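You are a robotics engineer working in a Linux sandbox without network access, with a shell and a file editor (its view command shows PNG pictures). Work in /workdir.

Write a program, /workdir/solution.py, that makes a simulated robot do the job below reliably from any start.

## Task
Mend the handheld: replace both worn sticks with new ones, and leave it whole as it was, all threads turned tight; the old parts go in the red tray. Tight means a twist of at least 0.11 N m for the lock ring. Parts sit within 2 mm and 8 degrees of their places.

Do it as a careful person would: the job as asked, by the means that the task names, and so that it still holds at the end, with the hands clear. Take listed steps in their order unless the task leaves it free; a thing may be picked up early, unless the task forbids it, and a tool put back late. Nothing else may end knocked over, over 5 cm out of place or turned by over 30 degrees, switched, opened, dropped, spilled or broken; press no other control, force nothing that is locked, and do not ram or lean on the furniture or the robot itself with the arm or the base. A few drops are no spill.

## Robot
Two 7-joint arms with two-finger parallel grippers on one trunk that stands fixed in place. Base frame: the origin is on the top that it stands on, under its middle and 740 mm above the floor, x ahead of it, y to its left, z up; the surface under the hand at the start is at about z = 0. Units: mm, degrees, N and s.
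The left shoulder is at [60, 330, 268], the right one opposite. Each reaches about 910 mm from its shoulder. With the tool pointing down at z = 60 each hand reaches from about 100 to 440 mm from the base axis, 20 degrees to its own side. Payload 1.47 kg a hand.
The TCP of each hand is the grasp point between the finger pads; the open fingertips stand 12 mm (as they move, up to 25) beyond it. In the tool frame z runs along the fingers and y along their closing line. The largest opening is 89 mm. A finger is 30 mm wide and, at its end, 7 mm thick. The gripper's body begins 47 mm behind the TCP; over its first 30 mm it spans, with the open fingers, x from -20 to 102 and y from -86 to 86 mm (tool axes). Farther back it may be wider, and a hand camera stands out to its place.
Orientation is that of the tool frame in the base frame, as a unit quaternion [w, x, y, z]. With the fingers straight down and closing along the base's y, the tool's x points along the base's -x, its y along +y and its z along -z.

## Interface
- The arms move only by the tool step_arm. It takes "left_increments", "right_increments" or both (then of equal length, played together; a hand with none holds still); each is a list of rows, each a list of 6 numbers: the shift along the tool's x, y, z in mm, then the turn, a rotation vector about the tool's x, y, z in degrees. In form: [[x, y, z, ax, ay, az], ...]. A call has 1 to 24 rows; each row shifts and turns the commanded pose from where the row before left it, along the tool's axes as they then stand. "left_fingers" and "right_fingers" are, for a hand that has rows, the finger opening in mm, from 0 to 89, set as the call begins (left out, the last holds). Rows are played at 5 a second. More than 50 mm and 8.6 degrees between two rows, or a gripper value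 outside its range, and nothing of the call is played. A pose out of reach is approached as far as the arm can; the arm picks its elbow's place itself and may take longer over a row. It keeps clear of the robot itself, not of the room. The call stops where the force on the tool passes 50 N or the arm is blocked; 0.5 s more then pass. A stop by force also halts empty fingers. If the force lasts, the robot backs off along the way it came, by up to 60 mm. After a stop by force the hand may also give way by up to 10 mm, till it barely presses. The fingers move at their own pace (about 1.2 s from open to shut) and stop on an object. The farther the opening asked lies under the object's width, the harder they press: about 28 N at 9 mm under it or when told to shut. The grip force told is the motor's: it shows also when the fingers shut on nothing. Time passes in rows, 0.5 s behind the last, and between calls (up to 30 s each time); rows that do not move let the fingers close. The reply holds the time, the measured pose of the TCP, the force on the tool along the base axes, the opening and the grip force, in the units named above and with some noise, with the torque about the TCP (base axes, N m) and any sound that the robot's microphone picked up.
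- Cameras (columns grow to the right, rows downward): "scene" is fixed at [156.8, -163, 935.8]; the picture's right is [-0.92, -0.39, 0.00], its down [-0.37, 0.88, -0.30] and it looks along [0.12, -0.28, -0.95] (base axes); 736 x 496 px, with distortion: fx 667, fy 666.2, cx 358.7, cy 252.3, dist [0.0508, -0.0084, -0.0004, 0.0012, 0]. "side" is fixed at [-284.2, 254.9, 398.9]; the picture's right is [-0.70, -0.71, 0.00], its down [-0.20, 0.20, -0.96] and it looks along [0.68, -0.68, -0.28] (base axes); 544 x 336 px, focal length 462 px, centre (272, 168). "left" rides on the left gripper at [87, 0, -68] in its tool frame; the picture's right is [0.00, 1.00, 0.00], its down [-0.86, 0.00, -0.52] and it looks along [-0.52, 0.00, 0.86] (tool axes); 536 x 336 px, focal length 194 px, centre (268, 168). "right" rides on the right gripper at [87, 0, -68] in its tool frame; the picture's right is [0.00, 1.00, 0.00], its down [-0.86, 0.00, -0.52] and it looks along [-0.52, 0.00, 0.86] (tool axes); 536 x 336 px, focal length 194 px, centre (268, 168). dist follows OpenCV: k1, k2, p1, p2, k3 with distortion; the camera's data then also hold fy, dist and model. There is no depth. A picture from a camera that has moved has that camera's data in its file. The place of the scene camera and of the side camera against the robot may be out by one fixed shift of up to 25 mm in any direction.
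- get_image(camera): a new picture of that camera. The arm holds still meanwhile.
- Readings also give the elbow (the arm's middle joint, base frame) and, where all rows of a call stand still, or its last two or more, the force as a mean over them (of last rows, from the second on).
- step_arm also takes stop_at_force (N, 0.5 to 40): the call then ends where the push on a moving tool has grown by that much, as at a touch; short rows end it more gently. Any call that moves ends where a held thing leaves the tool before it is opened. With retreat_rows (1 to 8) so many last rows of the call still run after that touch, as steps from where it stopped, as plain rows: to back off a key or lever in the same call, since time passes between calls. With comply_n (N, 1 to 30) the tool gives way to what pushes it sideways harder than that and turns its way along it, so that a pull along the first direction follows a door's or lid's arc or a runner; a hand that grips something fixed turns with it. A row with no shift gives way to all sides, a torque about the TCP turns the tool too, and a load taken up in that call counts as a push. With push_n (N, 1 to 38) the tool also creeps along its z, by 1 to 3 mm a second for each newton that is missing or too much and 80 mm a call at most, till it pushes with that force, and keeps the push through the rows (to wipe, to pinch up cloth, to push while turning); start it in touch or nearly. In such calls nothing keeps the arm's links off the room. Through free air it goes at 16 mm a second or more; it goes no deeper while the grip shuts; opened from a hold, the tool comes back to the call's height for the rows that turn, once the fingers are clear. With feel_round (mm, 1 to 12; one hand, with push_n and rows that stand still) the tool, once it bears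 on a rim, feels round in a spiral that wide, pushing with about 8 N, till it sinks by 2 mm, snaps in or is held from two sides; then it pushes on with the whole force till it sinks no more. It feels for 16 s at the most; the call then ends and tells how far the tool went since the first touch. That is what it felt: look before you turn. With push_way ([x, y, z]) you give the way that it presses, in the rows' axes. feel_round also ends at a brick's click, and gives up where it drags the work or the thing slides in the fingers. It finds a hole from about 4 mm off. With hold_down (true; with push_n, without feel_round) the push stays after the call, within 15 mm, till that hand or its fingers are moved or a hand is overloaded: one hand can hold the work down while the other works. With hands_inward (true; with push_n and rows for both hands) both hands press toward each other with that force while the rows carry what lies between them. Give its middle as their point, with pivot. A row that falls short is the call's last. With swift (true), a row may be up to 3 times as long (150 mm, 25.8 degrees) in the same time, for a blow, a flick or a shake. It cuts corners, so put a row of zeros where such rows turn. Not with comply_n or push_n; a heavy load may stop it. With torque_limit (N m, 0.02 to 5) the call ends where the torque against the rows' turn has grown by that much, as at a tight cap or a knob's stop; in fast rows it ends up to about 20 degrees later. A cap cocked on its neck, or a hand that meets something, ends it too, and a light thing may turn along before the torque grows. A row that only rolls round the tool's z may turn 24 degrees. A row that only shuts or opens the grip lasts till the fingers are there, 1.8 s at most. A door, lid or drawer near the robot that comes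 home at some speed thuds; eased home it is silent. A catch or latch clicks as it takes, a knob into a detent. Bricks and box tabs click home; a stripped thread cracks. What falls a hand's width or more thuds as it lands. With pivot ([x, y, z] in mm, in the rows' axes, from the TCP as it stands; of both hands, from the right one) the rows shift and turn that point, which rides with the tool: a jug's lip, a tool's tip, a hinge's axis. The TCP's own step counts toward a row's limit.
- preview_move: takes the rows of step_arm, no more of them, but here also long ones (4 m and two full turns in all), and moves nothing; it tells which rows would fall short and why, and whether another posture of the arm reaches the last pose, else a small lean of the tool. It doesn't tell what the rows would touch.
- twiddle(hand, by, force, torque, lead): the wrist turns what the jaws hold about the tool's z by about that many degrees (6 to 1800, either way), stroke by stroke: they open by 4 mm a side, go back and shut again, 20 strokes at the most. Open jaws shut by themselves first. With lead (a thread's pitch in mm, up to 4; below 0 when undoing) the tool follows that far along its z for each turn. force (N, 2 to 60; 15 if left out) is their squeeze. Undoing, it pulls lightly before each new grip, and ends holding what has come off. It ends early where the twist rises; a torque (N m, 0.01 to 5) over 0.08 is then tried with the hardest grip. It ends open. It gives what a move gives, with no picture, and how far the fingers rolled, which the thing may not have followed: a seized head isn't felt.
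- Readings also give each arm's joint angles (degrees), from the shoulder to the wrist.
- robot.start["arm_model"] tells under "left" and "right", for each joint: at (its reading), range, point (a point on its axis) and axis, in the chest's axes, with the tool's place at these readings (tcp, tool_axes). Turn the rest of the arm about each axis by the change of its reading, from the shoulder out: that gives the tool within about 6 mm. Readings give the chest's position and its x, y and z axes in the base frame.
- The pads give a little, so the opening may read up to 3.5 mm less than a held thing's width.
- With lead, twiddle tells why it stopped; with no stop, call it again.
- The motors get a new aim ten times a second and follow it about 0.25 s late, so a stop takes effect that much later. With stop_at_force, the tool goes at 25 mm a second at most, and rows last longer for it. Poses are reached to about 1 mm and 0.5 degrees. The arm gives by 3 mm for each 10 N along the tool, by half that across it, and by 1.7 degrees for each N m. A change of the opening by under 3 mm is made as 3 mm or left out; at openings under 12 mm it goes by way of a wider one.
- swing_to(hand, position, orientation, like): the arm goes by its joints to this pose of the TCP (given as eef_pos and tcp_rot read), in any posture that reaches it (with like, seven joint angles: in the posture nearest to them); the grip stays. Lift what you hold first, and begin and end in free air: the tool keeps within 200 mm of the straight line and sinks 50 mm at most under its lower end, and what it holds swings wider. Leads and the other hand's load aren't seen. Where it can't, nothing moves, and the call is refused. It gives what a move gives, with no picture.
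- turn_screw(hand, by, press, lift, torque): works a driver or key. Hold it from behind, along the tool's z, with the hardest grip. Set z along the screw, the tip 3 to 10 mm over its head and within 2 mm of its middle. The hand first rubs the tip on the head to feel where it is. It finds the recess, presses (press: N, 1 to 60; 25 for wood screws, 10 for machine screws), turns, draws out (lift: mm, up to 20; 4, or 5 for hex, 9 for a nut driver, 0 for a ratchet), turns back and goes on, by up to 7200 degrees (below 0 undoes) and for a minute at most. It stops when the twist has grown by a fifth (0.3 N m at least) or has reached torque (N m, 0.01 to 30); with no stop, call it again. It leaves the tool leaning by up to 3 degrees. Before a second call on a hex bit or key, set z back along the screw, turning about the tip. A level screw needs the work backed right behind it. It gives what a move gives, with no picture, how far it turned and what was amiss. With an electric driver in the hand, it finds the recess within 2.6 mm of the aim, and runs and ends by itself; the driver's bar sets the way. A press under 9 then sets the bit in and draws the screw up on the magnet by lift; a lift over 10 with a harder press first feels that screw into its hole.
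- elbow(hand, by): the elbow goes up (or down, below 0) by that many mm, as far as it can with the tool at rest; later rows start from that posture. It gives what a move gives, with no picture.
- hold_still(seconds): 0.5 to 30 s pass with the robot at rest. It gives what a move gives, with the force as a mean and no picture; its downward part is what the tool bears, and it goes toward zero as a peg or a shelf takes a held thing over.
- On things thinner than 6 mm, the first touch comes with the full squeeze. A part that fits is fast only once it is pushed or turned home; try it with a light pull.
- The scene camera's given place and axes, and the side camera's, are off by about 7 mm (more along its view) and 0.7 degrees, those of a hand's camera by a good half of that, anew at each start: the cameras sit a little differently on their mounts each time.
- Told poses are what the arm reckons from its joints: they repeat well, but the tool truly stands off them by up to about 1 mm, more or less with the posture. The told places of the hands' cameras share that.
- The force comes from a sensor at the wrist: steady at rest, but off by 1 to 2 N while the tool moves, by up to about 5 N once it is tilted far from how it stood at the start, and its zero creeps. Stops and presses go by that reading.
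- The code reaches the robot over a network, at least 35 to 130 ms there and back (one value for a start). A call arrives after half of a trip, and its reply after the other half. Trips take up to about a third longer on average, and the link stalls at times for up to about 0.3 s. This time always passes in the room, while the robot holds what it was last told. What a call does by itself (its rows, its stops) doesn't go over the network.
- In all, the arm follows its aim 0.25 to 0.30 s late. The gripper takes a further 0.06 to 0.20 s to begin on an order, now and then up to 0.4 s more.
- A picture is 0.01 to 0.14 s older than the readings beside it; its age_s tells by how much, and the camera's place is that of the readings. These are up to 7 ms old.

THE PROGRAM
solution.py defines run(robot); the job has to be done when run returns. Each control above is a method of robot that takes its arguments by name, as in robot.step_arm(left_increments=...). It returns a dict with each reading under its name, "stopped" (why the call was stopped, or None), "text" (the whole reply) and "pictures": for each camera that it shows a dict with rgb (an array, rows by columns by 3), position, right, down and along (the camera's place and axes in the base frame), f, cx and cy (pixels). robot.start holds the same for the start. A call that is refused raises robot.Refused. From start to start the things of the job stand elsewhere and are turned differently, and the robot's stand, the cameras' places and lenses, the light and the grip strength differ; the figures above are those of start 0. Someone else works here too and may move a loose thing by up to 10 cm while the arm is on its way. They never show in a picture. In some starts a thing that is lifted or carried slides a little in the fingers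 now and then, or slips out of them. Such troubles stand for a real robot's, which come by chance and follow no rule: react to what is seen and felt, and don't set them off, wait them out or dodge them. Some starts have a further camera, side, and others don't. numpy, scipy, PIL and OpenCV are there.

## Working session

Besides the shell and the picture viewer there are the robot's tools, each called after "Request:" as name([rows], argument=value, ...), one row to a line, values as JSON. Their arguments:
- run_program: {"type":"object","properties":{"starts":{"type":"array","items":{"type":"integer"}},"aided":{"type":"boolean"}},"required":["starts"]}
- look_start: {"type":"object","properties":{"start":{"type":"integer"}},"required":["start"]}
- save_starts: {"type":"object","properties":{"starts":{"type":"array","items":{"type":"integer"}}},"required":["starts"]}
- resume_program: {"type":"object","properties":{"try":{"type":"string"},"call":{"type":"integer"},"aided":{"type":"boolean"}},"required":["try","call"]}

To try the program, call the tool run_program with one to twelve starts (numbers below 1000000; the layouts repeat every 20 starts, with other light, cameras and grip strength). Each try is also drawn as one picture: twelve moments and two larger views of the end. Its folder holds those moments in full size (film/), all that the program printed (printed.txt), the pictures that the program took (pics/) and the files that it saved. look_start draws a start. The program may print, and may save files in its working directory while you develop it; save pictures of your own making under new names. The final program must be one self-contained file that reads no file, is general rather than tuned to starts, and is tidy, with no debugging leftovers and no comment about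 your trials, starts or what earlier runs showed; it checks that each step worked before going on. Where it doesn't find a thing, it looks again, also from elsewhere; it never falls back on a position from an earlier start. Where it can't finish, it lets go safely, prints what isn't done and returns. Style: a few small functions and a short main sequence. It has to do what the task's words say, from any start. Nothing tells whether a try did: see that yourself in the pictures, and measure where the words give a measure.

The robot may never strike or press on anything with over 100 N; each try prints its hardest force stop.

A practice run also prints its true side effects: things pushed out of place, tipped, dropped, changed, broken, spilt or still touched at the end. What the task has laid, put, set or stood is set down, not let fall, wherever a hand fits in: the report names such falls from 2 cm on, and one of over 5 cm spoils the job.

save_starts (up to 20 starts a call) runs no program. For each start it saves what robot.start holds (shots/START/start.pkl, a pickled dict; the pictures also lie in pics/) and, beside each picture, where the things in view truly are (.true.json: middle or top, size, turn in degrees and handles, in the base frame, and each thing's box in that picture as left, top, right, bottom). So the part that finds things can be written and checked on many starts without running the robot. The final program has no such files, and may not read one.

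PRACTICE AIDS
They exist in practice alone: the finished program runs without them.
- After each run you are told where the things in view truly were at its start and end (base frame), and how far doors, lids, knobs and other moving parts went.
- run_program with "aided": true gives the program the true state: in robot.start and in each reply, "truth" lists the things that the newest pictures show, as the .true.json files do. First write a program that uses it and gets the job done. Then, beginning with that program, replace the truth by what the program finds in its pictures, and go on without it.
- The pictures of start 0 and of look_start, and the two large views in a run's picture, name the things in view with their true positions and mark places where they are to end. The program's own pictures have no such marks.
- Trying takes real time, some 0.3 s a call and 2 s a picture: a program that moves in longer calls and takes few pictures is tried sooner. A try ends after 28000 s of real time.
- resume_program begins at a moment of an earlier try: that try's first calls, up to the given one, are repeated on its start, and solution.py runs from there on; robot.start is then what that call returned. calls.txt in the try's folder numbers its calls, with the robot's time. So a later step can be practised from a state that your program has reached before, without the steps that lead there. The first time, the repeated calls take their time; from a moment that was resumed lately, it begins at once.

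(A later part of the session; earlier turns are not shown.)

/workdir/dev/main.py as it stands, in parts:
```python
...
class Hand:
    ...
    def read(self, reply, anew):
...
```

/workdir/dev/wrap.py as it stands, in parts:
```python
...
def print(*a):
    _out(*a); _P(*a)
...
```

Request:
run_program(starts=[320,321,322,323,324,325,326,327,328,329,330,331])

```text
start 320: the program ran to its end; ended at 495 s after 337 calls; force stops 0; side effects: none; picture: runs/044_start320/film.png
truly, at the start (base frame, mm): new stick middle [344.0, -170.0, 22.0], turned -70.0 degrees; new stick middle [363.0, -220.0, 22.0], turned -70.0 degrees; lock ring middle [242.0, -221.0, 33.0], turned -90.0 degrees; lock ring middle [242.0, -389.0, 33.0], turned -90.0 degrees; worn stick middle [240.0, -221.0, 32.0], turned -90.0 degrees; worn stick middle [240.0, -389.0, 32.0], turned -90.0 degrees; red tray top [378.0, -414.0, 4.0], turned -91.0 degrees; drift logger middle [438.0, 52.0, 33.0], turned -90.0 degrees; blue plug middle [320.0, -54.0, 6.0], turned -180.0 degrees; green tray middle [355.0, -194.0, 6.0], turned -70.0 degrees; wiring chart middle [586.0, 135.0, 133.0], turned -90.0 degrees; red plug middle [277.0, -54.0, 6.0], turned -180.0 degrees; yellow plug middle [234.0, -54.0, 6.0], turned -180.0 degrees; handheld middle [230.0, -305.0, 20.0], turned -90.0 degrees; leaflet middle [568.0, -347.0, 133.0], turned -88.0 degrees; green plug middle [191.0, -54.0, 6.0], turned -180.0 degrees
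truly, at the end (base frame, mm): new stick middle [239.0, -389.0, 32.0], turned -90.0 degrees; new stick middle [241.0, -220.0, 32.0], turned -90.0 degrees; lock ring middle [243.0, -221.0, 33.0], turned -61.0 degrees; lock ring middle [241.0, -389.0, 33.0], turned -57.0 degrees; worn stick middle [376.0, -438.0, 22.0], turned -150.0 degrees; worn stick middle [377.0, -390.0, 22.0], turned -102.0 degrees; red tray top [378.0, -414.0, 4.0], turned -91.0 degrees; handheld middle [230.0, -304.0, 20.0], turned -90.0 degrees; red tray middle [378.0, -414.0, 9.0], turned -91.0 degrees; green tray middle [356.0, -195.0, 6.0], turned -69.0 degrees; leaflet middle [568.0, -347.0, 133.0], turned -88.0 degrees; stick jig middle [438.0, 218.0, 45.0], turned -90.0 degrees; yellow plug middle [234.0, -54.0, 6.0], turned -180.0 degrees; red plug middle [277.0, -54.0, 6.0], turned -180.0 degrees; green plug middle [191.0, -54.0, 6.0], turned -180.0 degrees; blue plug middle [320.0, -54.0, 6.0], turned -180.0 degrees
Both sticks are replaced and both lock rings are tight.

start 321: the program ran to its end; ended at 515 s after 339 calls; force stops 0; side effects: none; picture: runs/044_start321/film.png
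truly, at the start (base frame, mm): new stick middle [347.0, -33.0, 22.0], turned -90.0 degrees; new stick middle [346.0, -87.0, 22.0], turned -90.0 degrees; lock ring middle [242.0, -121.0, 33.0], turned -90.0 degrees; lock ring middle [242.0, -289.0, 33.0], turned -90.0 degrees; worn stick middle [240.0, -121.0, 32.0], turned -90.0 degrees; worn stick middle [240.0, -289.0, 32.0], turned -90.0 degrees; red tray top [388.0, -269.0, 4.0], turned -80.0 degrees; red tray middle [388.0, -269.0, 9.0], turned -80.0 degrees; handheld middle [230.0, -205.0, 20.0], turned -90.0 degrees; drift logger middle [438.0, 152.0, 33.0], turned -90.0 degrees; green tray middle [348.0, -60.0, 6.0], turned -90.0 degrees; leaflet middle [550.0, -244.0, 133.0], turned -90.0 degrees; blue plug middle [320.0, 46.0, 6.0], turned -180.0 degrees; red plug middle [277.0, 46.0, 6.0], turned -180.0 degrees; wiring chart middle [586.0, 235.0, 133.0], turned -90.0 degrees; yellow plug middle [234.0, 46.0, 6.0], turned -180.0 degrees
truly, at the end (base frame, mm): new stick middle [240.0, -121.0, 32.0], turned -89.0 degrees; new stick middle [239.0, -288.0, 32.0], turned -91.0 degrees; lock ring middle [243.0, -121.0, 33.0], turned -40.0 degrees; lock ring middle [241.0, -289.0, 33.0], turned -58.0 degrees; worn stick middle [389.0, -295.0, 22.0], turned -144.0 degrees; worn stick middle [382.0, -247.0, 22.0], turned -107.0 degrees; red tray top [388.0, -269.0, 4.0], turned -80.0 degrees; handheld middle [230.0, -204.0, 20.0], turned -90.0 degrees; red tray middle [388.0, -269.0, 9.0], turned -80.0 degrees; green tray middle [348.0, -60.0, 6.0], turned -90.0 degrees; leaflet middle [550.0, -244.0, 133.0], turned -90.0 degrees; stick jig middle [438.0, 318.0, 45.0], turned -90.0 degrees; drift logger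 middle [438.0, 152.0, 33.0], turned -90.0 degrees; yellow plug middle [234.0, 46.0, 6.0], turned -180.0 degrees; red plug middle [277.0, 46.0, 6.0], turned -180.0 degrees; wiring chart middle [586.0, 235.0, 133.0], turned -90.0 degrees
Both sticks are replaced and both lock rings are tight.

start 322: the program ran to its end; ended at 507 s after 337 calls; force stops 0; side effects: none; picture: runs/044_start322/film.png
truly, at the start (base frame, mm): new stick middle [352.0, -82.0, 22.0], turned -71.0 degrees; new stick middle [369.0, -133.0, 22.0], turned -71.0 degrees; lock ring middle [242.0, -121.0, 33.0], turned -90.0 degrees; lock ring middle [242.0, -289.0, 33.0], turned -90.0 degrees; worn stick middle [240.0, -121.0, 32.0], turned -90.0 degrees; worn stick middle [240.0, -289.0, 32.0], turned -90.0 degrees; red tray top [394.0, -251.0, 4.0], turned 149.0 degrees; green tray middle [362.0, -107.0, 6.0], turned -71.0 degrees; leaflet middle [584.0, -235.0, 133.0], turned -90.0 degrees; blue plug middle [320.0, 46.0, 6.0], turned -180.0 degrees; drift logger middle [438.0, 152.0, 33.0], turned -90.0 degrees; red tray middle [394.0, -251.0, 9.0], turned 149.0 degrees; red plug middle [277.0, 46.0, 6.0], turned -180.0 degrees; yellow plug middle [234.0, 46.0, 6.0], turned -180.0 degrees; handheld middle [230.0, -205.0, 20.0], turned -90.0 degrees; wiring chart middle [586.0, 235.0, 133.0], turned -90.0 degrees
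truly, at the end (base frame, mm): new stick middle [241.0, -121.0, 32.0], turned -90.0 degrees; new stick middle [239.0, -289.0, 32.0], turned -91.0 degrees; lock ring middle [243.0, -121.0, 33.0], turned -36.0 degrees; lock ring middle [241.0, -289.0, 33.0], turned -54.0 degrees; worn stick middle [414.0, -265.0, 22.0], turned -141.0 degrees; worn stick middle [373.0, -241.0, 22.0], turned -105.0 degrees; red tray top [394.0, -251.0, 4.0], turned 149.0 degrees; handheld middle [230.0, -205.0, 20.0], turned -90.0 degrees; red tray middle [394.0, -251.0, 9.0], turned 149.0 degrees; green tray middle [362.0, -107.0, 6.0], turned -71.0 degrees; stick jig middle [438.0, 318.0, 45.0], turned -90.0 degrees; leaflet middle [584.0, -235.0, 133.0], turned -90.0 degrees; drift logger middle [438.0, 152.0, 33.0], turned -90.0 degrees; yellow plug middle [234.0, 46.0, 6.0], turned -180.0 degrees; wiring chart middle [586.0, 235.0, 133.0], turned -90.0 degrees; red plug middle [277.0, 46.0, 6.0], turned -180.0 degrees
Both sticks are replaced and both lock rings are tight.

start 323: the program ran to its end; ended at 493 s after 337 calls; force stops 0; side effects: none; picture: runs/044_start323/film.png
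truly, at the start (base frame, mm): new stick middle [439.0, -237.0, 22.0], turned -96.0 degrees; new stick middle [434.0, -291.0, 22.0], turned -96.0 degrees; lock ring middle [292.0, -221.0, 33.0], turned -90.0 degrees; lock ring middle [292.0, -389.0, 33.0], turned -90.0 degrees; worn stick middle [290.0, -221.0, 32.0], turned -90.0 degrees; worn stick middle [290.0, -389.0, 32.0], turned -90.0 degrees; red tray top [418.0, -424.0, 4.0], turned 87.0 degrees; drift logger middle [488.0, 52.0, 33.0], turned -90.0 degrees; blue plug middle [370.0, -55.0, 6.0], turned -180.0 degrees; wiring chart middle [636.0, 135.0, 133.0], turned -90.0 degrees; red plug middle [327.0, -55.0, 6.0], turned -180.0 degrees; red tray middle [418.0, -424.0, 9.0], turned 87.0 degrees; handheld middle [280.0, -305.0, 20.0], turned -90.0 degrees; yellow plug middle [284.0, -55.0, 6.0], turned -180.0 degrees; stick jig middle [488.0, 218.0, 45.0], turned -90.0 degrees; green plug middle [241.0, -55.0, 6.0], turned -180.0 degrees
truly, at the end (base frame, mm): new stick middle [291.0, -221.0, 32.0], turned -91.0 degrees; new stick middle [289.0, -388.0, 32.0], turned -90.0 degrees; lock ring middle [293.0, -221.0, 33.0], turned -66.0 degrees; lock ring middle [291.0, -389.0, 33.0], turned -50.0 degrees; worn stick middle [415.0, -450.0, 22.0], turned -155.0 degrees; worn stick middle [418.0, -401.0, 22.0], turned -109.0 degrees; red tray top [418.0, -424.0, 4.0], turned 87.0 degrees; handheld middle [280.0, -305.0, 20.0], turned -90.0 degrees; red tray middle [418.0, -424.0, 9.0], turned 87.0 degrees; green tray middle [438.0, -264.0, 6.0], turned -96.0 degrees; leaflet middle [619.0, -332.0, 133.0], turned -89.0 degrees; stick jig middle [488.0, 218.0, 45.0], turned -90.0 degrees; yellow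 plug middle [284.0, -55.0, 6.0], turned -180.0 degrees; red plug middle [327.0, -55.0, 6.0], turned -180.0 degrees; green plug middle [241.0, -55.0, 6.0], turned -180.0 degrees; blue plug middle [370.0, -55.0, 6.0], turned -180.0 degrees
Both sticks are replaced and both lock rings are tight.

start 324: the program ran to its end; ended at 493 s after 343 calls; force stops 0; side effects: none; picture: runs/044_start324/film.png
truly, at the start (base frame, mm): new stick middle [369.0, -115.0, 22.0], turned -68.0 degrees; new stick middle [389.0, -165.0, 22.0], turned -68.0 degrees; lock ring middle [242.0, -121.0, 33.0], turned -90.0 degrees; lock ring middle [242.0, -289.0, 33.0], turned -90.0 degrees; worn stick middle [240.0, -121.0, 32.0], turned -90.0 degrees; worn stick middle [240.0, -289.0, 32.0], turned -90.0 degrees; red tray top [365.0, -293.0, 4.0], turned 26.0 degrees; leaflet middle [564.0, -250.0, 133.0], turned -90.0 degrees; green tray middle [381.0, -140.0, 6.0], turned -68.0 degrees; red tray middle [365.0, -293.0, 9.0], turned 26.0 degrees; blue plug middle [320.0, 46.0, 6.0], turned -180.0 degrees; handheld middle [230.0, -205.0, 20.0], turned -90.0 degrees; drift logger middle [438.0, 152.0, 33.0], turned -90.0 degrees; red plug middle [277.0, 46.0, 6.0], turned -180.0 degrees; yellow plug middle [234.0, 46.0, 6.0], turned -180.0 degrees; wiring chart middle [586.0, 235.0, 133.0], turned -90.0 degrees
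truly, at the end (base frame, mm): new stick middle [241.0, -121.0, 32.0], turned -90.0 degrees; new stick middle [240.0, -289.0, 32.0], turned -90.0 degrees; lock ring middle [243.0, -121.0, 33.0], turned -60.0 degrees; lock ring middle [241.0, -289.0, 33.0], turned -58.0 degrees; worn stick middle [340.0, -305.0, 22.0], turned -147.0 degrees; worn stick middle [386.0, -283.0, 22.0], turned -110.0 degrees; red tray top [365.0, -293.0, 4.0], turned 26.0 degrees; handheld middle [230.0, -205.0, 20.0], turned -90.0 degrees; red tray middle [365.0, -293.0, 9.0], turned 26.0 degrees; green tray middle [381.0, -140.0, 6.0], turned -68.0 degrees; leaflet middle [564.0, -250.0, 133.0], turned -90.0 degrees; stick jig middle [438.0, 318.0, 45.0], turned -90.0 degrees; drift logger middle [438.0, 152.0, 33.0], turned -90.0 degrees; yellow plug middle [234.0, 46.0, 6.0], turned -180.0 degrees; wiring chart middle [586.0, 235.0, 133.0], turned -90.0 degrees; red plug middle [277.0, 46.0, 6.0], turned -180.0 degrees
Both sticks are replaced and both lock rings are tight.

start 325: the program ran to its end; ended at 429 s after 296 calls; force stops 0; side effects: none; picture: runs/044_start325/film.png
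truly, at the start (base frame, mm): new stick middle [393.0, -100.0, 22.0], turned -81.0 degrees; new stick middle [401.0, -153.0, 22.0], turned -81.0 degrees; lock ring middle [292.0, -171.0, 33.0], turned -90.0 degrees; lock ring middle [292.0, -339.0, 33.0], turned -90.0 degrees; worn stick middle [290.0, -171.0, 32.0], turned -90.0 degrees; worn stick middle [290.0, -339.0, 32.0], turned -90.0 degrees; red tray top [416.0, -356.0, 4.0], turned -92.0 degrees; handheld middle [280.0, -255.0, 20.0], turned -90.0 degrees; blue plug middle [370.0, -4.0, 6.0], turned -180.0 degrees; red plug middle [327.0, -4.0, 6.0], turned -180.0 degrees; green tray middle [399.0, -126.0, 6.0], turned -81.0 degrees; red tray middle [416.0, -356.0, 9.0], turned -92.0 degrees; yellow plug middle [284.0, -4.0, 6.0], turned -180.0 degrees; drift logger middle [488.0, 102.0, 33.0], turned -90.0 degrees; green plug middle [241.0, -4.0, 6.0], turned -180.0 degrees; leaflet middle [587.0, -290.0, 133.0], turned -95.0 degrees
truly, at the end (base frame, mm): new stick middle [290.0, -170.0, 32.0], turned -90.0 degrees; new stick middle [290.0, -339.0, 32.0], turned -91.0 degrees; lock ring middle [292.0, -170.0, 33.0], turned -57.0 degrees; lock ring middle [299.0, -341.0, 45.0], turned -74.0 degrees; worn stick middle [412.0, -382.0, 22.0], turned -144.0 degrees; worn stick middle [414.0, -332.0, 22.0], turned -107.0 degrees; red tray top [416.0, -356.0, 4.0], turned -92.0 degrees; handheld middle [280.0, -254.0, 20.0], turned -90.0 degrees; red tray middle [416.0, -356.0, 9.0], turned -92.0 degrees; green tray middle [401.0, -127.0, 6.0], turned -82.0 degrees; leaflet middle [587.0, -290.0, 133.0], turned -95.0 degrees; stick jig middle [488.0, 268.0, 45.0], turned -90.0 degrees; yellow plug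 middle [284.0, -4.0, 6.0], turned -180.0 degrees; red plug middle [327.0, -4.0, 6.0], turned -180.0 degrees; green plug middle [241.0, -4.0, 6.0], turned -180.0 degrees; blue plug middle [370.0, -4.0, 6.0], turned -180.0 degrees
fit_ring: the lock ring is not in the fingers
fit_ring: the open socket was not seen
fit_ring: the open socket was not seen
fit_ring: the open socket was not seen
fit_ring: the open socket was not seen
Stopped: fit_ring failed. Not done: fit_ring (right).

start 326: the program ran to its end; ended at 516 s after 347 calls; force stops 0; side effects: none; picture: runs/044_start326/film.png
truly, at the start (base frame, mm): new stick middle [430.0, -103.0, 22.0], turned -80.0 degrees; new stick middle [439.0, -156.0, 22.0], turned -80.0 degrees; lock ring middle [292.0, -121.0, 33.0], turned -90.0 degrees; lock ring middle [292.0, -289.0, 33.0], turned -90.0 degrees; worn stick middle [290.0, -121.0, 32.0], turned -90.0 degrees; worn stick middle [290.0, -289.0, 32.0], turned -90.0 degrees; red tray top [411.0, -324.0, 4.0], turned 104.0 degrees; green tray middle [436.0, -129.0, 6.0], turned -80.0 degrees; blue plug middle [370.0, 46.0, 6.0], turned -180.0 degrees; leaflet middle [606.0, -251.0, 133.0], turned -90.0 degrees; handheld middle [280.0, -205.0, 20.0], turned -90.0 degrees; red tray middle [411.0, -324.0, 9.0], turned 104.0 degrees; red plug middle [327.0, 46.0, 6.0], turned -180.0 degrees; drift logger middle [488.0, 152.0, 33.0], turned -90.0 degrees; yellow plug middle [284.0, 46.0, 6.0], turned -180.0 degrees; green plug middle [241.0, 46.0, 6.0], turned -180.0 degrees
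truly, at the end (base frame, mm): new stick middle [290.0, -120.0, 32.0], turned -90.0 degrees; new stick middle [289.0, -288.0, 32.0], turned -90.0 degrees; lock ring middle [293.0, -121.0, 33.0], turned -59.0 degrees; lock ring middle [291.0, -289.0, 33.0], turned -60.0 degrees; worn stick middle [415.0, -350.0, 22.0], turned -147.0 degrees; worn stick middle [403.0, -302.0, 22.0], turned -115.0 degrees; red tray top [411.0, -324.0, 4.0], turned 104.0 degrees; handheld middle [280.0, -204.0, 20.0], turned -90.0 degrees; red tray middle [411.0, -324.0, 9.0], turned 104.0 degrees; green tray middle [436.0, -129.0, 6.0], turned -80.0 degrees; leaflet middle [606.0, -251.0, 133.0], turned -90.0 degrees; stick jig middle [488.0, 318.0, 45.0], turned -90.0 degrees; yellow plug middle [284.0, 46.0, 6.0], turned -180.0 degrees; red plug middle [327.0, 46.0, 6.0], turned -180.0 degrees; green plug middle [241.0, 46.0, 6.0], turned -180.0 degrees; blue plug middle [370.0, 46.0, 6.0], turned -180.0 degrees
Both sticks are replaced and both lock rings are tight.

start 327: the program ran to its end; ended at 478 s after 335 calls; force stops 0; side effects: none; picture: runs/044_start327/film.png
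truly, at the start (base frame, mm): new stick middle [403.0, -170.0, 22.0], turned -72.0 degrees; new stick middle [419.0, -222.0, 22.0], turned -72.0 degrees; lock ring middle [292.0, -221.0, 33.0], turned -90.0 degrees; lock ring middle [292.0, -389.0, 33.0], turned -90.0 degrees; worn stick middle [290.0, -221.0, 32.0], turned -90.0 degrees; worn stick middle [290.0, -389.0, 32.0], turned -90.0 degrees; red tray top [408.0, -363.0, 4.0], turned -100.0 degrees; blue plug middle [370.0, -55.0, 6.0], turned -180.0 degrees; red plug middle [327.0, -55.0, 6.0], turned -180.0 degrees; drift logger middle [488.0, 52.0, 33.0], turned -90.0 degrees; yellow plug middle [284.0, -55.0, 6.0], turned -180.0 degrees; leaflet middle [604.0, -357.0, 133.0], turned -91.0 degrees; red tray middle [408.0, -363.0, 9.0], turned -100.0 degrees; green tray middle [413.0, -195.0, 6.0], turned -72.0 degrees; green plug middle [241.0, -55.0, 6.0], turned -180.0 degrees; handheld middle [280.0, -305.0, 20.0], turned -90.0 degrees
truly, at the end (base frame, mm): new stick middle [291.0, -221.0, 32.0], turned -90.0 degrees; new stick middle [289.0, -389.0, 32.0], turned -91.0 degrees; lock ring middle [293.0, -221.0, 33.0], turned -67.0 degrees; lock ring middle [291.0, -389.0, 33.0], turned -53.0 degrees; worn stick middle [400.0, -389.0, 22.0], turned -136.0 degrees; worn stick middle [411.0, -341.0, 22.0], turned -97.0 degrees; red tray top [408.0, -363.0, 4.0], turned -100.0 degrees; handheld middle [280.0, -305.0, 20.0], turned -90.0 degrees; red tray middle [408.0, -363.0, 9.0], turned -100.0 degrees; green tray middle [413.0, -195.0, 6.0], turned -72.0 degrees; leaflet middle [604.0, -357.0, 133.0], turned -91.0 degrees; stick jig middle [488.0, 218.0, 45.0], turned -90.0 degrees; yellow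 plug middle [284.0, -55.0, 6.0], turned -180.0 degrees; red plug middle [327.0, -55.0, 6.0], turned -180.0 degrees; green plug middle [241.0, -55.0, 6.0], turned -180.0 degrees; blue plug middle [370.0, -55.0, 6.0], turned -180.0 degrees
Both sticks are replaced and both lock rings are tight.

start 328: the program ran to its end; ended at 489 s after 345 calls; force stops 0; side effects: none; picture: runs/044_start328/film.png
truly, at the start (base frame, mm): new stick middle [435.0, -102.0, 22.0], turned -109.0 degrees; new stick middle [417.0, -152.0, 22.0], turned -109.0 degrees; lock ring middle [292.0, -121.0, 33.0], turned -90.0 degrees; lock ring middle [292.0, -289.0, 33.0], turned -90.0 degrees; worn stick middle [290.0, -121.0, 32.0], turned -90.0 degrees; worn stick middle [290.0, -289.0, 32.0], turned -90.0 degrees; red tray top [412.0, -325.0, 4.0], turned -170.0 degrees; blue plug middle [370.0, 46.0, 6.0], turned -180.0 degrees; red plug middle [327.0, 46.0, 6.0], turned -180.0 degrees; green tray middle [428.0, -128.0, 6.0], turned -109.0 degrees; yellow plug middle [284.0, 46.0, 6.0], turned -180.0 degrees; drift logger middle [488.0, 152.0, 33.0], turned -90.0 degrees; green plug middle [241.0, 46.0, 6.0], turned -180.0 degrees; handheld middle [280.0, -205.0, 20.0], turned -90.0 degrees; red tray middle [412.0, -325.0, 9.0], turned -170.0 degrees; leaflet middle [611.0, -264.0, 133.0], turned -89.0 degrees
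truly, at the end (base frame, mm): new stick middle [290.0, -121.0, 32.0], turned -90.0 degrees; new stick middle [289.0, -289.0, 32.0], turned -90.0 degrees; lock ring middle [293.0, -121.0, 33.0], turned -55.0 degrees; lock ring middle [291.0, -289.0, 33.0], turned -58.0 degrees; worn stick middle [384.0, -330.0, 22.0], turned -147.0 degrees; worn stick middle [434.0, -323.0, 22.0], turned -114.0 degrees; red tray top [412.0, -326.0, 4.0], turned -170.0 degrees; handheld middle [280.0, -205.0, 20.0], turned -90.0 degrees; red tray middle [412.0, -326.0, 9.0], turned -170.0 degrees; green tray middle [428.0, -128.0, 6.0], turned -109.0 degrees; leaflet middle [611.0, -264.0, 133.0], turned -89.0 degrees; stick jig middle [488.0, 318.0, 45.0], turned -90.0 degrees; yellow plug middle [284.0, 46.0, 6.0], turned -180.0 degrees; red plug middle [327.0, 46.0, 6.0], turned -180.0 degrees; green plug middle [241.0, 46.0, 6.0], turned -180.0 degrees; blue plug middle [370.0, 46.0, 6.0], turned -180.0 degrees
Both sticks are replaced and both lock rings are tight.

start 329: the program ran to its end; ended at 489 s after 339 calls; force stops 0; side effects: none; picture: runs/044_start329/film.png
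truly, at the start (base frame, mm): new stick middle [394.0, -142.0, 22.0], turned -90.0 degrees; new stick middle [394.0, -196.0, 22.0], turned -90.0 degrees; lock ring middle [292.0, -171.0, 33.0], turned -90.0 degrees; lock ring middle [292.0, -339.0, 33.0], turned -90.0 degrees; worn stick middle [290.0, -171.0, 32.0], turned -90.0 degrees; worn stick middle [290.0, -339.0, 32.0], turned -90.0 degrees; red tray top [407.0, -310.0, 4.0], turned -90.0 degrees; blue plug middle [370.0, -5.0, 6.0], turned -180.0 degrees; red plug middle [327.0, -5.0, 6.0], turned -180.0 degrees; yellow plug middle [284.0, -5.0, 6.0], turned -180.0 degrees; drift logger middle [488.0, 102.0, 33.0], turned -90.0 degrees; green tray middle [396.0, -169.0, 6.0], turned -90.0 degrees; green plug middle [241.0, -5.0, 6.0], turned -180.0 degrees; red tray middle [407.0, -310.0, 9.0], turned -90.0 degrees; leaflet middle [583.0, -265.0, 133.0], turned -96.0 degrees; handheld middle [280.0, -255.0, 20.0], turned -90.0 degrees
truly, at the end (base frame, mm): new stick middle [291.0, -171.0, 32.0], turned -90.0 degrees; new stick middle [290.0, -339.0, 32.0], turned -91.0 degrees; lock ring middle [293.0, -171.0, 33.0], turned -57.0 degrees; lock ring middle [291.0, -339.0, 33.0], turned -63.0 degrees; worn stick middle [405.0, -336.0, 22.0], turned -137.0 degrees; worn stick middle [405.0, -288.0, 22.0], turned -99.0 degrees; red tray top [407.0, -310.0, 4.0], turned -90.0 degrees; handheld middle [280.0, -255.0, 20.0], turned -90.0 degrees; red tray middle [407.0, -310.0, 9.0], turned -90.0 degrees; green tray middle [396.0, -169.0, 6.0], turned -90.0 degrees; leaflet middle [583.0, -265.0, 133.0], turned -96.0 degrees; stick jig middle [488.0, 268.0, 45.0], turned -90.0 degrees; yellow plug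 middle [284.0, -5.0, 6.0], turned -180.0 degrees; red plug middle [327.0, -5.0, 6.0], turned -180.0 degrees; green plug middle [241.0, -5.0, 6.0], turned -180.0 degrees; blue plug middle [370.0, -5.0, 6.0], turned -180.0 degrees
Both sticks are replaced and both lock rings are tight.

start 330: the program ran to its end; ended at 480 s after 336 calls; force stops 0; side effects: none; picture: runs/044_start330/film.png
truly, at the start (base frame, mm): new stick middle [383.0, -161.0, 22.0], turned -90.0 degrees; new stick middle [383.0, -215.0, 22.0], turned -90.0 degrees; lock ring middle [242.0, -221.0, 33.0], turned -90.0 degrees; lock ring middle [242.0, -389.0, 33.0], turned -90.0 degrees; worn stick middle [240.0, -221.0, 32.0], turned -90.0 degrees; worn stick middle [240.0, -389.0, 32.0], turned -90.0 degrees; red tray top [384.0, -391.0, 4.0], turned 31.0 degrees; drift logger middle [438.0, 52.0, 33.0], turned -90.0 degrees; wiring chart middle [586.0, 135.0, 133.0], turned -90.0 degrees; green tray middle [385.0, -188.0, 6.0], turned -90.0 degrees; leaflet middle [581.0, -369.0, 133.0], turned -90.0 degrees; blue plug middle [320.0, -54.0, 6.0], turned -180.0 degrees; red tray middle [384.0, -391.0, 9.0], turned 31.0 degrees; red plug middle [277.0, -54.0, 6.0], turned -180.0 degrees; yellow plug middle [234.0, -54.0, 6.0], turned -180.0 degrees; stick jig middle [438.0, 218.0, 45.0], turned -90.0 degrees
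truly, at the end (base frame, mm): new stick middle [240.0, -388.0, 32.0], turned -89.0 degrees; new stick middle [241.0, -220.0, 32.0], turned -90.0 degrees; lock ring middle [243.0, -221.0, 33.0], turned -60.0 degrees; lock ring middle [241.0, -389.0, 33.0], turned -53.0 degrees; worn stick middle [361.0, -404.0, 22.0], turned -147.0 degrees; worn stick middle [403.0, -379.0, 22.0], turned -98.0 degrees; red tray top [384.0, -391.0, 4.0], turned 31.0 degrees; handheld middle [230.0, -304.0, 20.0], turned -90.0 degrees; red tray middle [384.0, -391.0, 9.0], turned 31.0 degrees; green tray middle [385.0, -188.0, 6.0], turned -90.0 degrees; leaflet middle [581.0, -369.0, 133.0], turned -90.0 degrees; stick jig middle [438.0, 218.0, 45.0], turned -90.0 degrees; yellow plug middle [234.0, -54.0, 6.0], turned -180.0 degrees; red plug middle [277.0, -54.0, 6.0], turned -180.0 degrees; green plug middle [191.0, -54.0, 6.0], turned -180.0 degrees; blue plug middle [320.0, -54.0, 6.0], turned -180.0 degrees
Both sticks are replaced and both lock rings are tight.

start 331: the program ran to its end; ended at 514 s after 345 calls; force stops 0; side effects: none; picture: runs/044_start331/film.png
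truly, at the start (base frame, mm): new stick middle [295.0, -164.0, 22.0], turned -86.0 degrees; new stick middle [299.0, -218.0, 22.0], turned -86.0 degrees; lock ring middle [192.0, -221.0, 33.0], turned -90.0 degrees; lock ring middle [192.0, -389.0, 33.0], turned -90.0 degrees; worn stick middle [190.0, -221.0, 32.0], turned -90.0 degrees; worn stick middle [190.0, -389.0, 32.0], turned -90.0 degrees; red tray top [301.0, -410.0, 4.0], turned -90.0 degrees; leaflet middle [464.0, -340.0, 133.0], turned -88.0 degrees; drift logger middle [388.0, 52.0, 33.0], turned -90.0 degrees; wiring chart middle [536.0, 135.0, 133.0], turned -90.0 degrees; blue plug middle [270.0, -55.0, 6.0], turned -180.0 degrees; red plug middle [227.0, -55.0, 6.0], turned -180.0 degrees; green tray middle [299.0, -191.0, 6.0], turned -86.0 degrees; yellow plug middle [184.0, -55.0, 6.0], turned -180.0 degrees; stick jig middle [388.0, 218.0, 45.0], turned -90.0 degrees; green plug middle [141.0, -55.0, 6.0], turned -180.0 degrees
truly, at the end (base frame, mm): new stick middle [189.0, -389.0, 32.0], turned -90.0 degrees; new stick middle [191.0, -221.0, 32.0], turned -90.0 degrees; lock ring middle [193.0, -221.0, 33.0], turned -56.0 degrees; lock ring middle [191.0, -389.0, 33.0], turned -57.0 degrees; worn stick middle [300.0, -435.0, 22.0], turned -163.0 degrees; worn stick middle [299.0, -387.0, 22.0], turned -99.0 degrees; red tray top [301.0, -410.0, 4.0], turned -90.0 degrees; handheld middle [180.0, -305.0, 20.0], turned -90.0 degrees; red tray middle [301.0, -410.0, 9.0], turned -90.0 degrees; green tray middle [303.0, -195.0, 6.0], turned -87.0 degrees; leaflet middle [464.0, -340.0, 133.0], turned -88.0 degrees; stick jig middle [388.0, 218.0, 45.0], turned -90.0 degrees; yellow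 plug middle [184.0, -55.0, 6.0], turned -180.0 degrees; red plug middle [227.0, -55.0, 6.0], turned -180.0 degrees; wiring chart middle [536.0, 135.0, 133.0], turned -90.0 degrees; green plug middle [141.0, -55.0, 6.0], turned -180.0 degrees
Both sticks are replaced and both lock rings are tight.
```

```bash
cd /workdir; tail -32 runs/044_start325/log.txt | cut -c1-220; tail -25 runs/044_start325/calls.txt | cut -c1-200; ls runs/044_start325 | tail -30; cat dev/show.py
```

```text
 308.8 #046 .pick lock -> None | p=[270.4 -81.2  85.5] yaw=-130 w=42.5 fz=0.0 tq=0.0 | 
 313.7 #046 .touch  -> 58.8 | p=[ 291.9 -170.2   58.8] yaw=-101 w=42.5 fz=-0.7 tq=-0.01 | 
 388.1 #046 .screw_on  -> 722.5200988574928 | p=[ 292.4 -170.4   55.7] yaw=-133 w=42.5 fz=0.2 tq=0.38 | 
twists -191:0.02 -191:0.02 -191:0.0 -191:-0.02 -191:0.0 -191:0.0 -191:0.02 -175:-0.08S -115:-0.01 -117:0.08 -118:0.1 -120:0.15 -121:0.16 -123:0.15 -124:0.17 -126:0.17 -127:0.2 -129:0.17 -130:0.17 -132:0.14 -133:0.38
 395.0 #048 .locate lock -> [ 291.8 -170.5   38.1] | p=[ 291.7 -171.    84.9] yaw=-190 w=55.5 fz=0.3 tq=0.01 | 
 395.0 #048 fit_ring  -> None | p=[ 291.7 -171.    84.9] yaw=-190 w=55.5 fz=0.3 tq=0.01 | 
 400.4 #050 .locate sock -> [ 291.1 -338.2   32. ] | p=[ 291.5 -338.    84.9] yaw=-137 w=55.5 fz=0.3 tq=0.01 | 
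 406.3 #052 ..locate lock -> [323.3 -68.7   9.8] | p=[324.  -68.1  84.5] yaw=-90 w=55.5 fz=0.3 tq=0.01 | 
 406.3 #052 .take_off_ring  -> [323.3 -68.7   9.8] | p=[324.  -68.1  84.5] yaw=-90 w=55.5 fz=0.3 tq=0.01 | 
 411.5 #052 ..touch  -> 27.4 | p=[323.2 -68.3  27.4] yaw=-135 w=55.5 fz=0.2 tq=0.01 | 
 414.8 #052 .pick lock -> None | p=[322.8 -68.5  86.1] yaw=-135 w=42.5 fz=0.2 tq=0.0 | 
 417.5 #052 .!! stopped in row 10 (right hand): the held thing left the tool; the commanded pose is now the measured one [] | p=[ 291.2 -338.4   85.7] yaw=-137 w=29.4 fz=0.3 tq=0.0 | 
 417.5 #052 fit_ring RAISED Setback('the lock ring is not in the fingers') | p=[ 291.2 -338.4   85.7] yaw=-137 w=29.4 fz=0.3 tq=0.0 | 
fit_ring: the lock ring is not in the fingers
 419.6 #052 let_go  -> None | p=[ 291.3 -338.2   85.7] yaw=-137 w=47.7 fz=0.3 tq=0.01 | 
 421.0 #053 .locate sock -> None | p=[ 291.3 -338.2   85.6] yaw=-137 w=55.5 fz=0.3 tq=0.0 | 
 421.0 #053 fit_ring RAISED Setback('the open socket was not seen') | p=[ 291.3 -338.2   85.6] yaw=-137 w=55.5 fz=0.3 tq=0.0 | 
fit_ring: the open socket was not seen
 421.9 #053 let_go  -> None | p=[ 291.3 -338.2   85.6] yaw=-137 w=55.5 fz=0.4 tq=0.0 | 
 422.8 #054 .locate sock -> None | p=[ 291.3 -338.2   85.6] yaw=-137 w=55.5 fz=0.4 tq=0.01 | 
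 422.8 #054 fit_ring RAISED Setback('the open socket was not seen') | p=[ 291.3 -338.2   85.6] yaw=-137 w=55.5 fz=0.4 tq=0.01 | 
fit_ring: the open socket was not seen
 423.7 #054 let_go  -> None | p=[ 291.3 -338.2   85.6] yaw=-137 w=55.5 fz=0.3 tq=0.01 | 
 424.6 #055 .locate sock -> None | p=[ 291.3 -338.2   85.6] yaw=-137 w=55.5 fz=0.3 tq=0.0 | 
 424.6 #055 fit_ring RAISED Setback('the open socket was not seen') | p=[ 291.3 -338.2   85.6] yaw=-137 w=55.5 fz=0.3 tq=0.0 | 
fit_ring: the open socket was not seen
 425.5 #055 let_go  -> None | p=[ 291.3 -338.2   85.6] yaw=-137 w=55.5 fz=0.4 tq=0.01 | 
 426.4 #056 .locate sock -> None | p=[ 291.3 -338.2   85.6] yaw=-137 w=55.5 fz=0.3 tq=0.0 | 
 426.4 #056 fit_ring RAISED Setback('the open socket was not seen') | p=[ 291.3 -338.2   85.6] yaw=-137 w=55.5 fz=0.3 tq=0.0 | 
fit_ring: the open socket was not seen
Stopped: fit_ring failed. Not done: fit_ring (right).
 427.3 #056 let_go  -> None | p=[ 291.3 -338.2   85.6] yaw=-137 w=55.5 fz=0.3 tq=0.01 | 
272 403.1 s step_arm
273 403.3 s get_image
274 406.3 s step_arm
275 406.4 s get_image
276 408.3 s step_arm
277 409.3 s step_arm
278 411.5 s step_arm
279 413.0 s step_arm
280 414.8 s step_arm
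281 417.5 s step_arm
282 418.8 s step_arm
283 419.6 s step_arm
284 421.0 s step_arm
285 421.1 s get_image
286 421.9 s step_arm
287 422.8 s step_arm
288 422.9 s get_image
289 423.7 s step_arm
290 424.6 s step_arm
291 424.7 s get_image
292 425.5 s step_arm
293 426.4 s step_arm
294 426.5 s get_image
295 427.3 s step_arm
296 428.6 s step_arm
034_locate.pkl
035_locate.pkl
036_locate.pkl
037_fit_new_stick.pkl
038_find_new_stick.pkl
039_locate.pkl
040_locate.pkl
041_locate.pkl
042_locate.pkl
043_locate.pkl
044_locate.pkl
045_locate.pkl
046_locate.pkl
047_locate.pkl
048_locate.pkl
049_locate.pkl
050_locate.pkl
051_locate.pkl
052_locate.pkl
053_locate.pkl
054_locate.pkl
055_locate.pkl
056_locate.pkl
calls.txt
film
film.png
log.txt
pics
printed.txt
solution.py
import sys,glob,pickle,numpy as np,cv2,argparse
sys.path.insert(0,'dev'); from mont import mont
ap=argparse.ArgumentParser();ap.add_argument('files',nargs='+');ap.add_argument('-o',default='/workdir/v/a.png');ap.add_argument('-c',type=int,default=3);ap.add_argument('-s',type=float,default=1);ap.add_argument('--crop',type=int,nargs=4)
a=ap.parse_args(); ims=[]
for f in a.files:
    im=np.ascontiguousarray(pickle.load(open(f,'rb'))['pic']['rgb'][...,::-1])
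    if a.crop: im=im[a.crop[1]:a.crop[3],a.crop[0]:a.crop[2]]
    im=cv2.resize(im,None,fx=a.s,fy=a.s,interpolation=cv2.INTER_CUBIC)
    cv2.putText(im,f.split('start')[-1][:-4],(3,14),0,0.45,(0,255,255),1); ims.append(im)
mont(ims,a.o,a.c,1)
```

View /workdir/runs/044_start325/film.png

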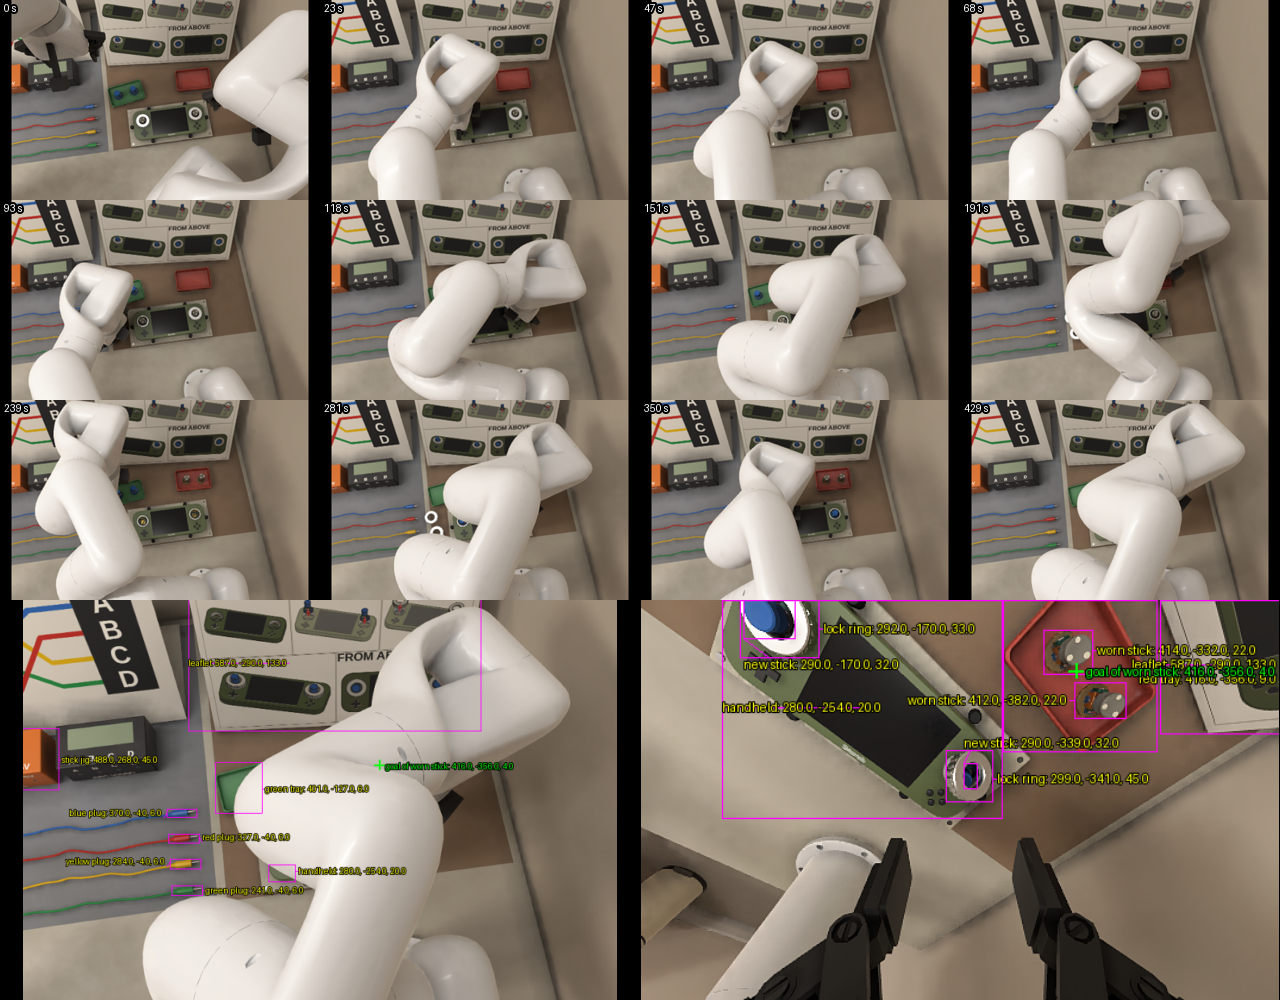

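```bash
cd /workdir; python3 dev/show.py runs/044_start325/050_locate.pkl runs/044_start325/053_locate.pkl -c 2 -s 3 --crop 168 60 368 260; grep -E "RAISED|!!|CRASH|wiggle|-> False" runs/044*/log.txt | cut -c1-200; ls runs/044_start325/film
```

```text
runs/044_start325/log.txt: 417.5 #052 .!! stopped in row 10 (right hand): the held thing left the tool; the commanded pose is now the measured one [] | p=[ 291.2 -338.4   85.7] yaw=-137 w=29.4 fz=0.3 
runs/044_start325/log.txt: 417.5 #052 fit_ring RAISED Setback('the lock ring is not in the fingers') | p=[ 291.2 -338.4   85.7] yaw=-137 w=29.4 fz=0.3 tq=0.0 | 
runs/044_start325/log.txt: 421.0 #053 fit_ring RAISED Setback('the open socket was not seen') | p=[ 291.3 -338.2   85.6] yaw=-137 w=55.5 fz=0.3 tq=0.0 | 
runs/044_start325/log.txt: 422.8 #054 fit_ring RAISED Setback('the open socket was not seen') | p=[ 291.3 -338.2   85.6] yaw=-137 w=55.5 fz=0.4 tq=0.01 | 
runs/044_start325/log.txt: 424.6 #055 fit_ring RAISED Setback('the open socket was not seen') | p=[ 291.3 -338.2   85.6] yaw=-137 w=55.5 fz=0.3 tq=0.0 | 
runs/044_start325/log.txt: 426.4 #056 fit_ring RAISED Setback('the open socket was not seen') | p=[ 291.3 -338.2   85.6] yaw=-137 w=55.5 fz=0.3 tq=0.0 | 
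00_0s.png
01_23s.png
02_47s.png
03_68s.png
04_93s.png
05_118s.png
06_151s.png
07_191s.png
08_239s.png
09_281s.png
10_350s.png
11_429s.png
```

View /workdir/v/a.png

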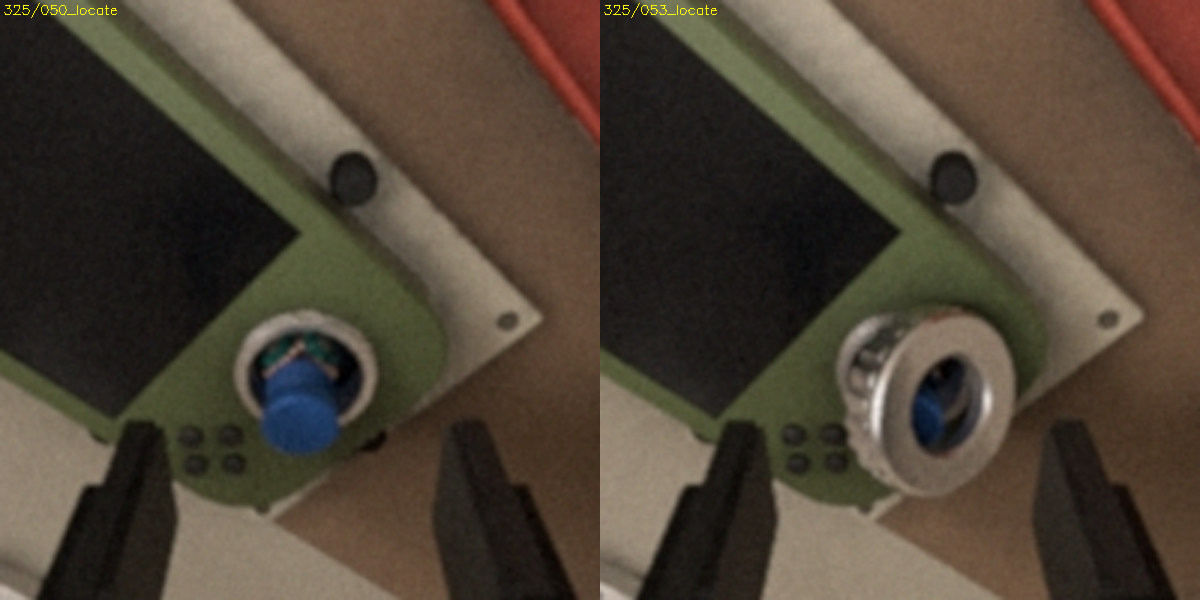

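```bash
cd /workdir; cat > dev/slides.py <<'EOF'
import re,glob,collections,numpy as np
rows=collections.defaultdict(list)
for f in sorted(glob.glob('runs/0*/log.txt')):
    n=int(f.split('/')[1][:3])
    if n<28 or n in (40,41,42,43): continue
    L=open(f).read().split('\n'); last=None
    for i,l in enumerate(L):
        m=re.search(r'(pick|unscrew) (lock|worn|new )? ?->',l)
        if m: last=(m[1],m[2]); continue
        m=re.search(r'touch  -> ([\d.]+).* w=([\d.]+)',l)
        if m and last: rows[last].append((float(m[1]),float(m[2]),f.split('/')[1],l[:7])); last=None
        if 'RAISED' in l: last=None
for k,v in rows.items():
    z=np.array([a[0] for a in v]); w=np.array([a[1] for a in v]); print(k,len(v),'z',np.percentile(z,[0,5,50,95,100]),'w',np.percentile(w,[0,5,50,95,100]))
    for a in v:
        if abs(a[0]-np.median(z))>2.2: print('    ',a)
EOF
python3 dev/slides.py; grep -l "left the tool" runs/0*/log.txt runs/0*/printed.txt | grep -v "runs/04[0-3]"; grep -h -B3 "left the tool" $(grep -l "left the tool" runs/0*/log.txt | grep -v "runs/04[0-3]") | cut -c1-230
```

```text
('pick', 'worn') 71 z [47.4  47.65 48.5  49.   52.  ] w [16.7 17.4 17.6 17.7 23.1]
     (52.0, 17.6, '035_start252', ' 215.5 ')
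('unscrew', None) 70 z [23.8 24.1 24.7 25.3 30.8] w [42.3   42.345 43.6   44.    44.2  ]
     (30.8, 42.3, '032_start245', ' 182.7 ')
('pick', 'new ') 68 z [62.8  63.57 65.6  69.8  83.3 ] w [17.5  17.5  17.65 18.   18.1 ]
     (68.6, 17.5, '032_start231', ' 245.9 ')
     (63.0, 17.5, '032_start231', ' 281.5 ')
     (69.4, 18.0, '032_start240', ' 234.2 ')
     (68.8, 17.6, '032_start240', ' 267.0 ')
     (69.4, 17.6, '032_start241', ' 236.1 ')
     (69.1, 18.1, '032_start241', ' 269.1 ')
     (67.9, 17.7, '032_start242', ' 279.8 ')
     (62.8, 18.0, '032_start243', ' 267.9 ')
     (68.7, 17.5, '032_start245', ' 297.4 ')
     (68.1, 17.9, '032_start246', ' 265.5 ')
     (68.0, 17.7, '032_start248', ' 243.0 ')
     (68.7, 18.0, '032_start248', ' 276.7 ')
     (68.2, 17.7, '035_start250', ' 240.4 ')
     (69.5, 17.7, '035_start250', ' 273.5 ')
     (69.7, 17.6, '035_start252', ' 247.5 ')
     (69.6, 17.6, '035_start252', ' 281.8 ')
     (69.2, 17.5, '035_start253', ' 274.7 ')
     (69.8, 18.0, '035_start255', ' 245.4 ')
     (69.8, 18.0, '035_start255', ' 279.1 ')
     (69.7, 18.0, '035_start257', ' 281.1 ')
     (69.4, 17.5, '035_start258', ' 245.7 ')
     (81.7, 18.0, '035_start262', ' 266.6 ')
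     (68.5, 17.6, '044_start321', ' 285.7 ')
     (83.3, 17.6, '044_start324', ' 240.7 ')
     (69.1, 18.0, '044_start325', ' 250.9 ')
     (69.5, 17.7, '044_start325', ' 284.3 ')
     (68.7, 18.1, '044_start326', ' 283.3 ')
     (63.1, 17.7, '044_start328', ' 237.9 ')
     (69.3, 18.0, '044_start329', ' 241.3 ')
     (68.9, 17.5, '044_start329', ' 273.0 ')
     (69.5, 17.6, '044_start330', ' 276.5 ')
     (81.6, 17.6, '044_start331', ' 284.0 ')
('pick', 'lock') 67 z [56.2  56.93 57.8  59.01 73.6 ] w [42.3 42.3 43.2 44.  44.1]
     (73.6, 43.7, '035_start250', ' 403.6 ')
     (73.0, 44.0, '035_start254', ' 312.5 ')
runs/032_start245/log.txt
runs/044_start325/log.txt
runs/020_start10/printed.txt
runs/023_start216/printed.txt
runs/029_start222/printed.txt
 103.5 #013 .locate lock -> [ 292.7 -338.2   37.8] | p=[ 292.4 -338.9   84.1] yaw=-227 w=56.0 fz=0.2 tq=0.01 | lock[-0.7 -0.8 33. ]y-90t0 worn[-1.7 -0.8 32. ]y-90t0
 107.4 #013 ..touch  -> 53.2 | p=[ 292.8 -339.6   53.2] yaw=-227 w=56.0 fz=0.1 tq=0.0 | lock[-0.8  0.6 33. ]y-90t0 worn[-1.8  0.6 32. ]y-90t0
 150.6 #013 ..comes_free  -> True | p=[ 291.9 -337.9   60.1] yaw=-137 w=42.3 fz=-0.1 tq=-0.01 | lock[ 0.1 -0.1 41. ]y-62t0 worn[-1.9 -1.1 32. ]y-90t0
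 152.2 #013 ..!! stopped in row 5 (right hand): the held thing left the tool; the commanded pose is now the measured one [] | p=[ 291.8 -338.    87.4] yaw=-137 w=30.1 fz=0.2 tq=0.0 | lock[ 0.2 -1.  36. ]y-62t0 worn[-1.8 -1.  32. ]
--
 406.3 #052 .take_off_ring  -> [323.3 -68.7   9.8] | p=[324.  -68.1  84.5] yaw=-90 w=55.5 fz=0.3 tq=0.01 | 
 411.5 #052 ..touch  -> 27.4 | p=[323.2 -68.3  27.4] yaw=-135 w=55.5 fz=0.2 tq=0.01 | 
 414.8 #052 .pick lock -> None | p=[322.8 -68.5  86.1] yaw=-135 w=42.5 fz=0.2 tq=0.0 | 
 417.5 #052 .!! stopped in row 10 (right hand): the held thing left the tool; the commanded pose is now the measured one [] | p=[ 291.2 -338.4   85.7] yaw=-137 w=29.4 fz=0.3 tq=0.0 | 
```

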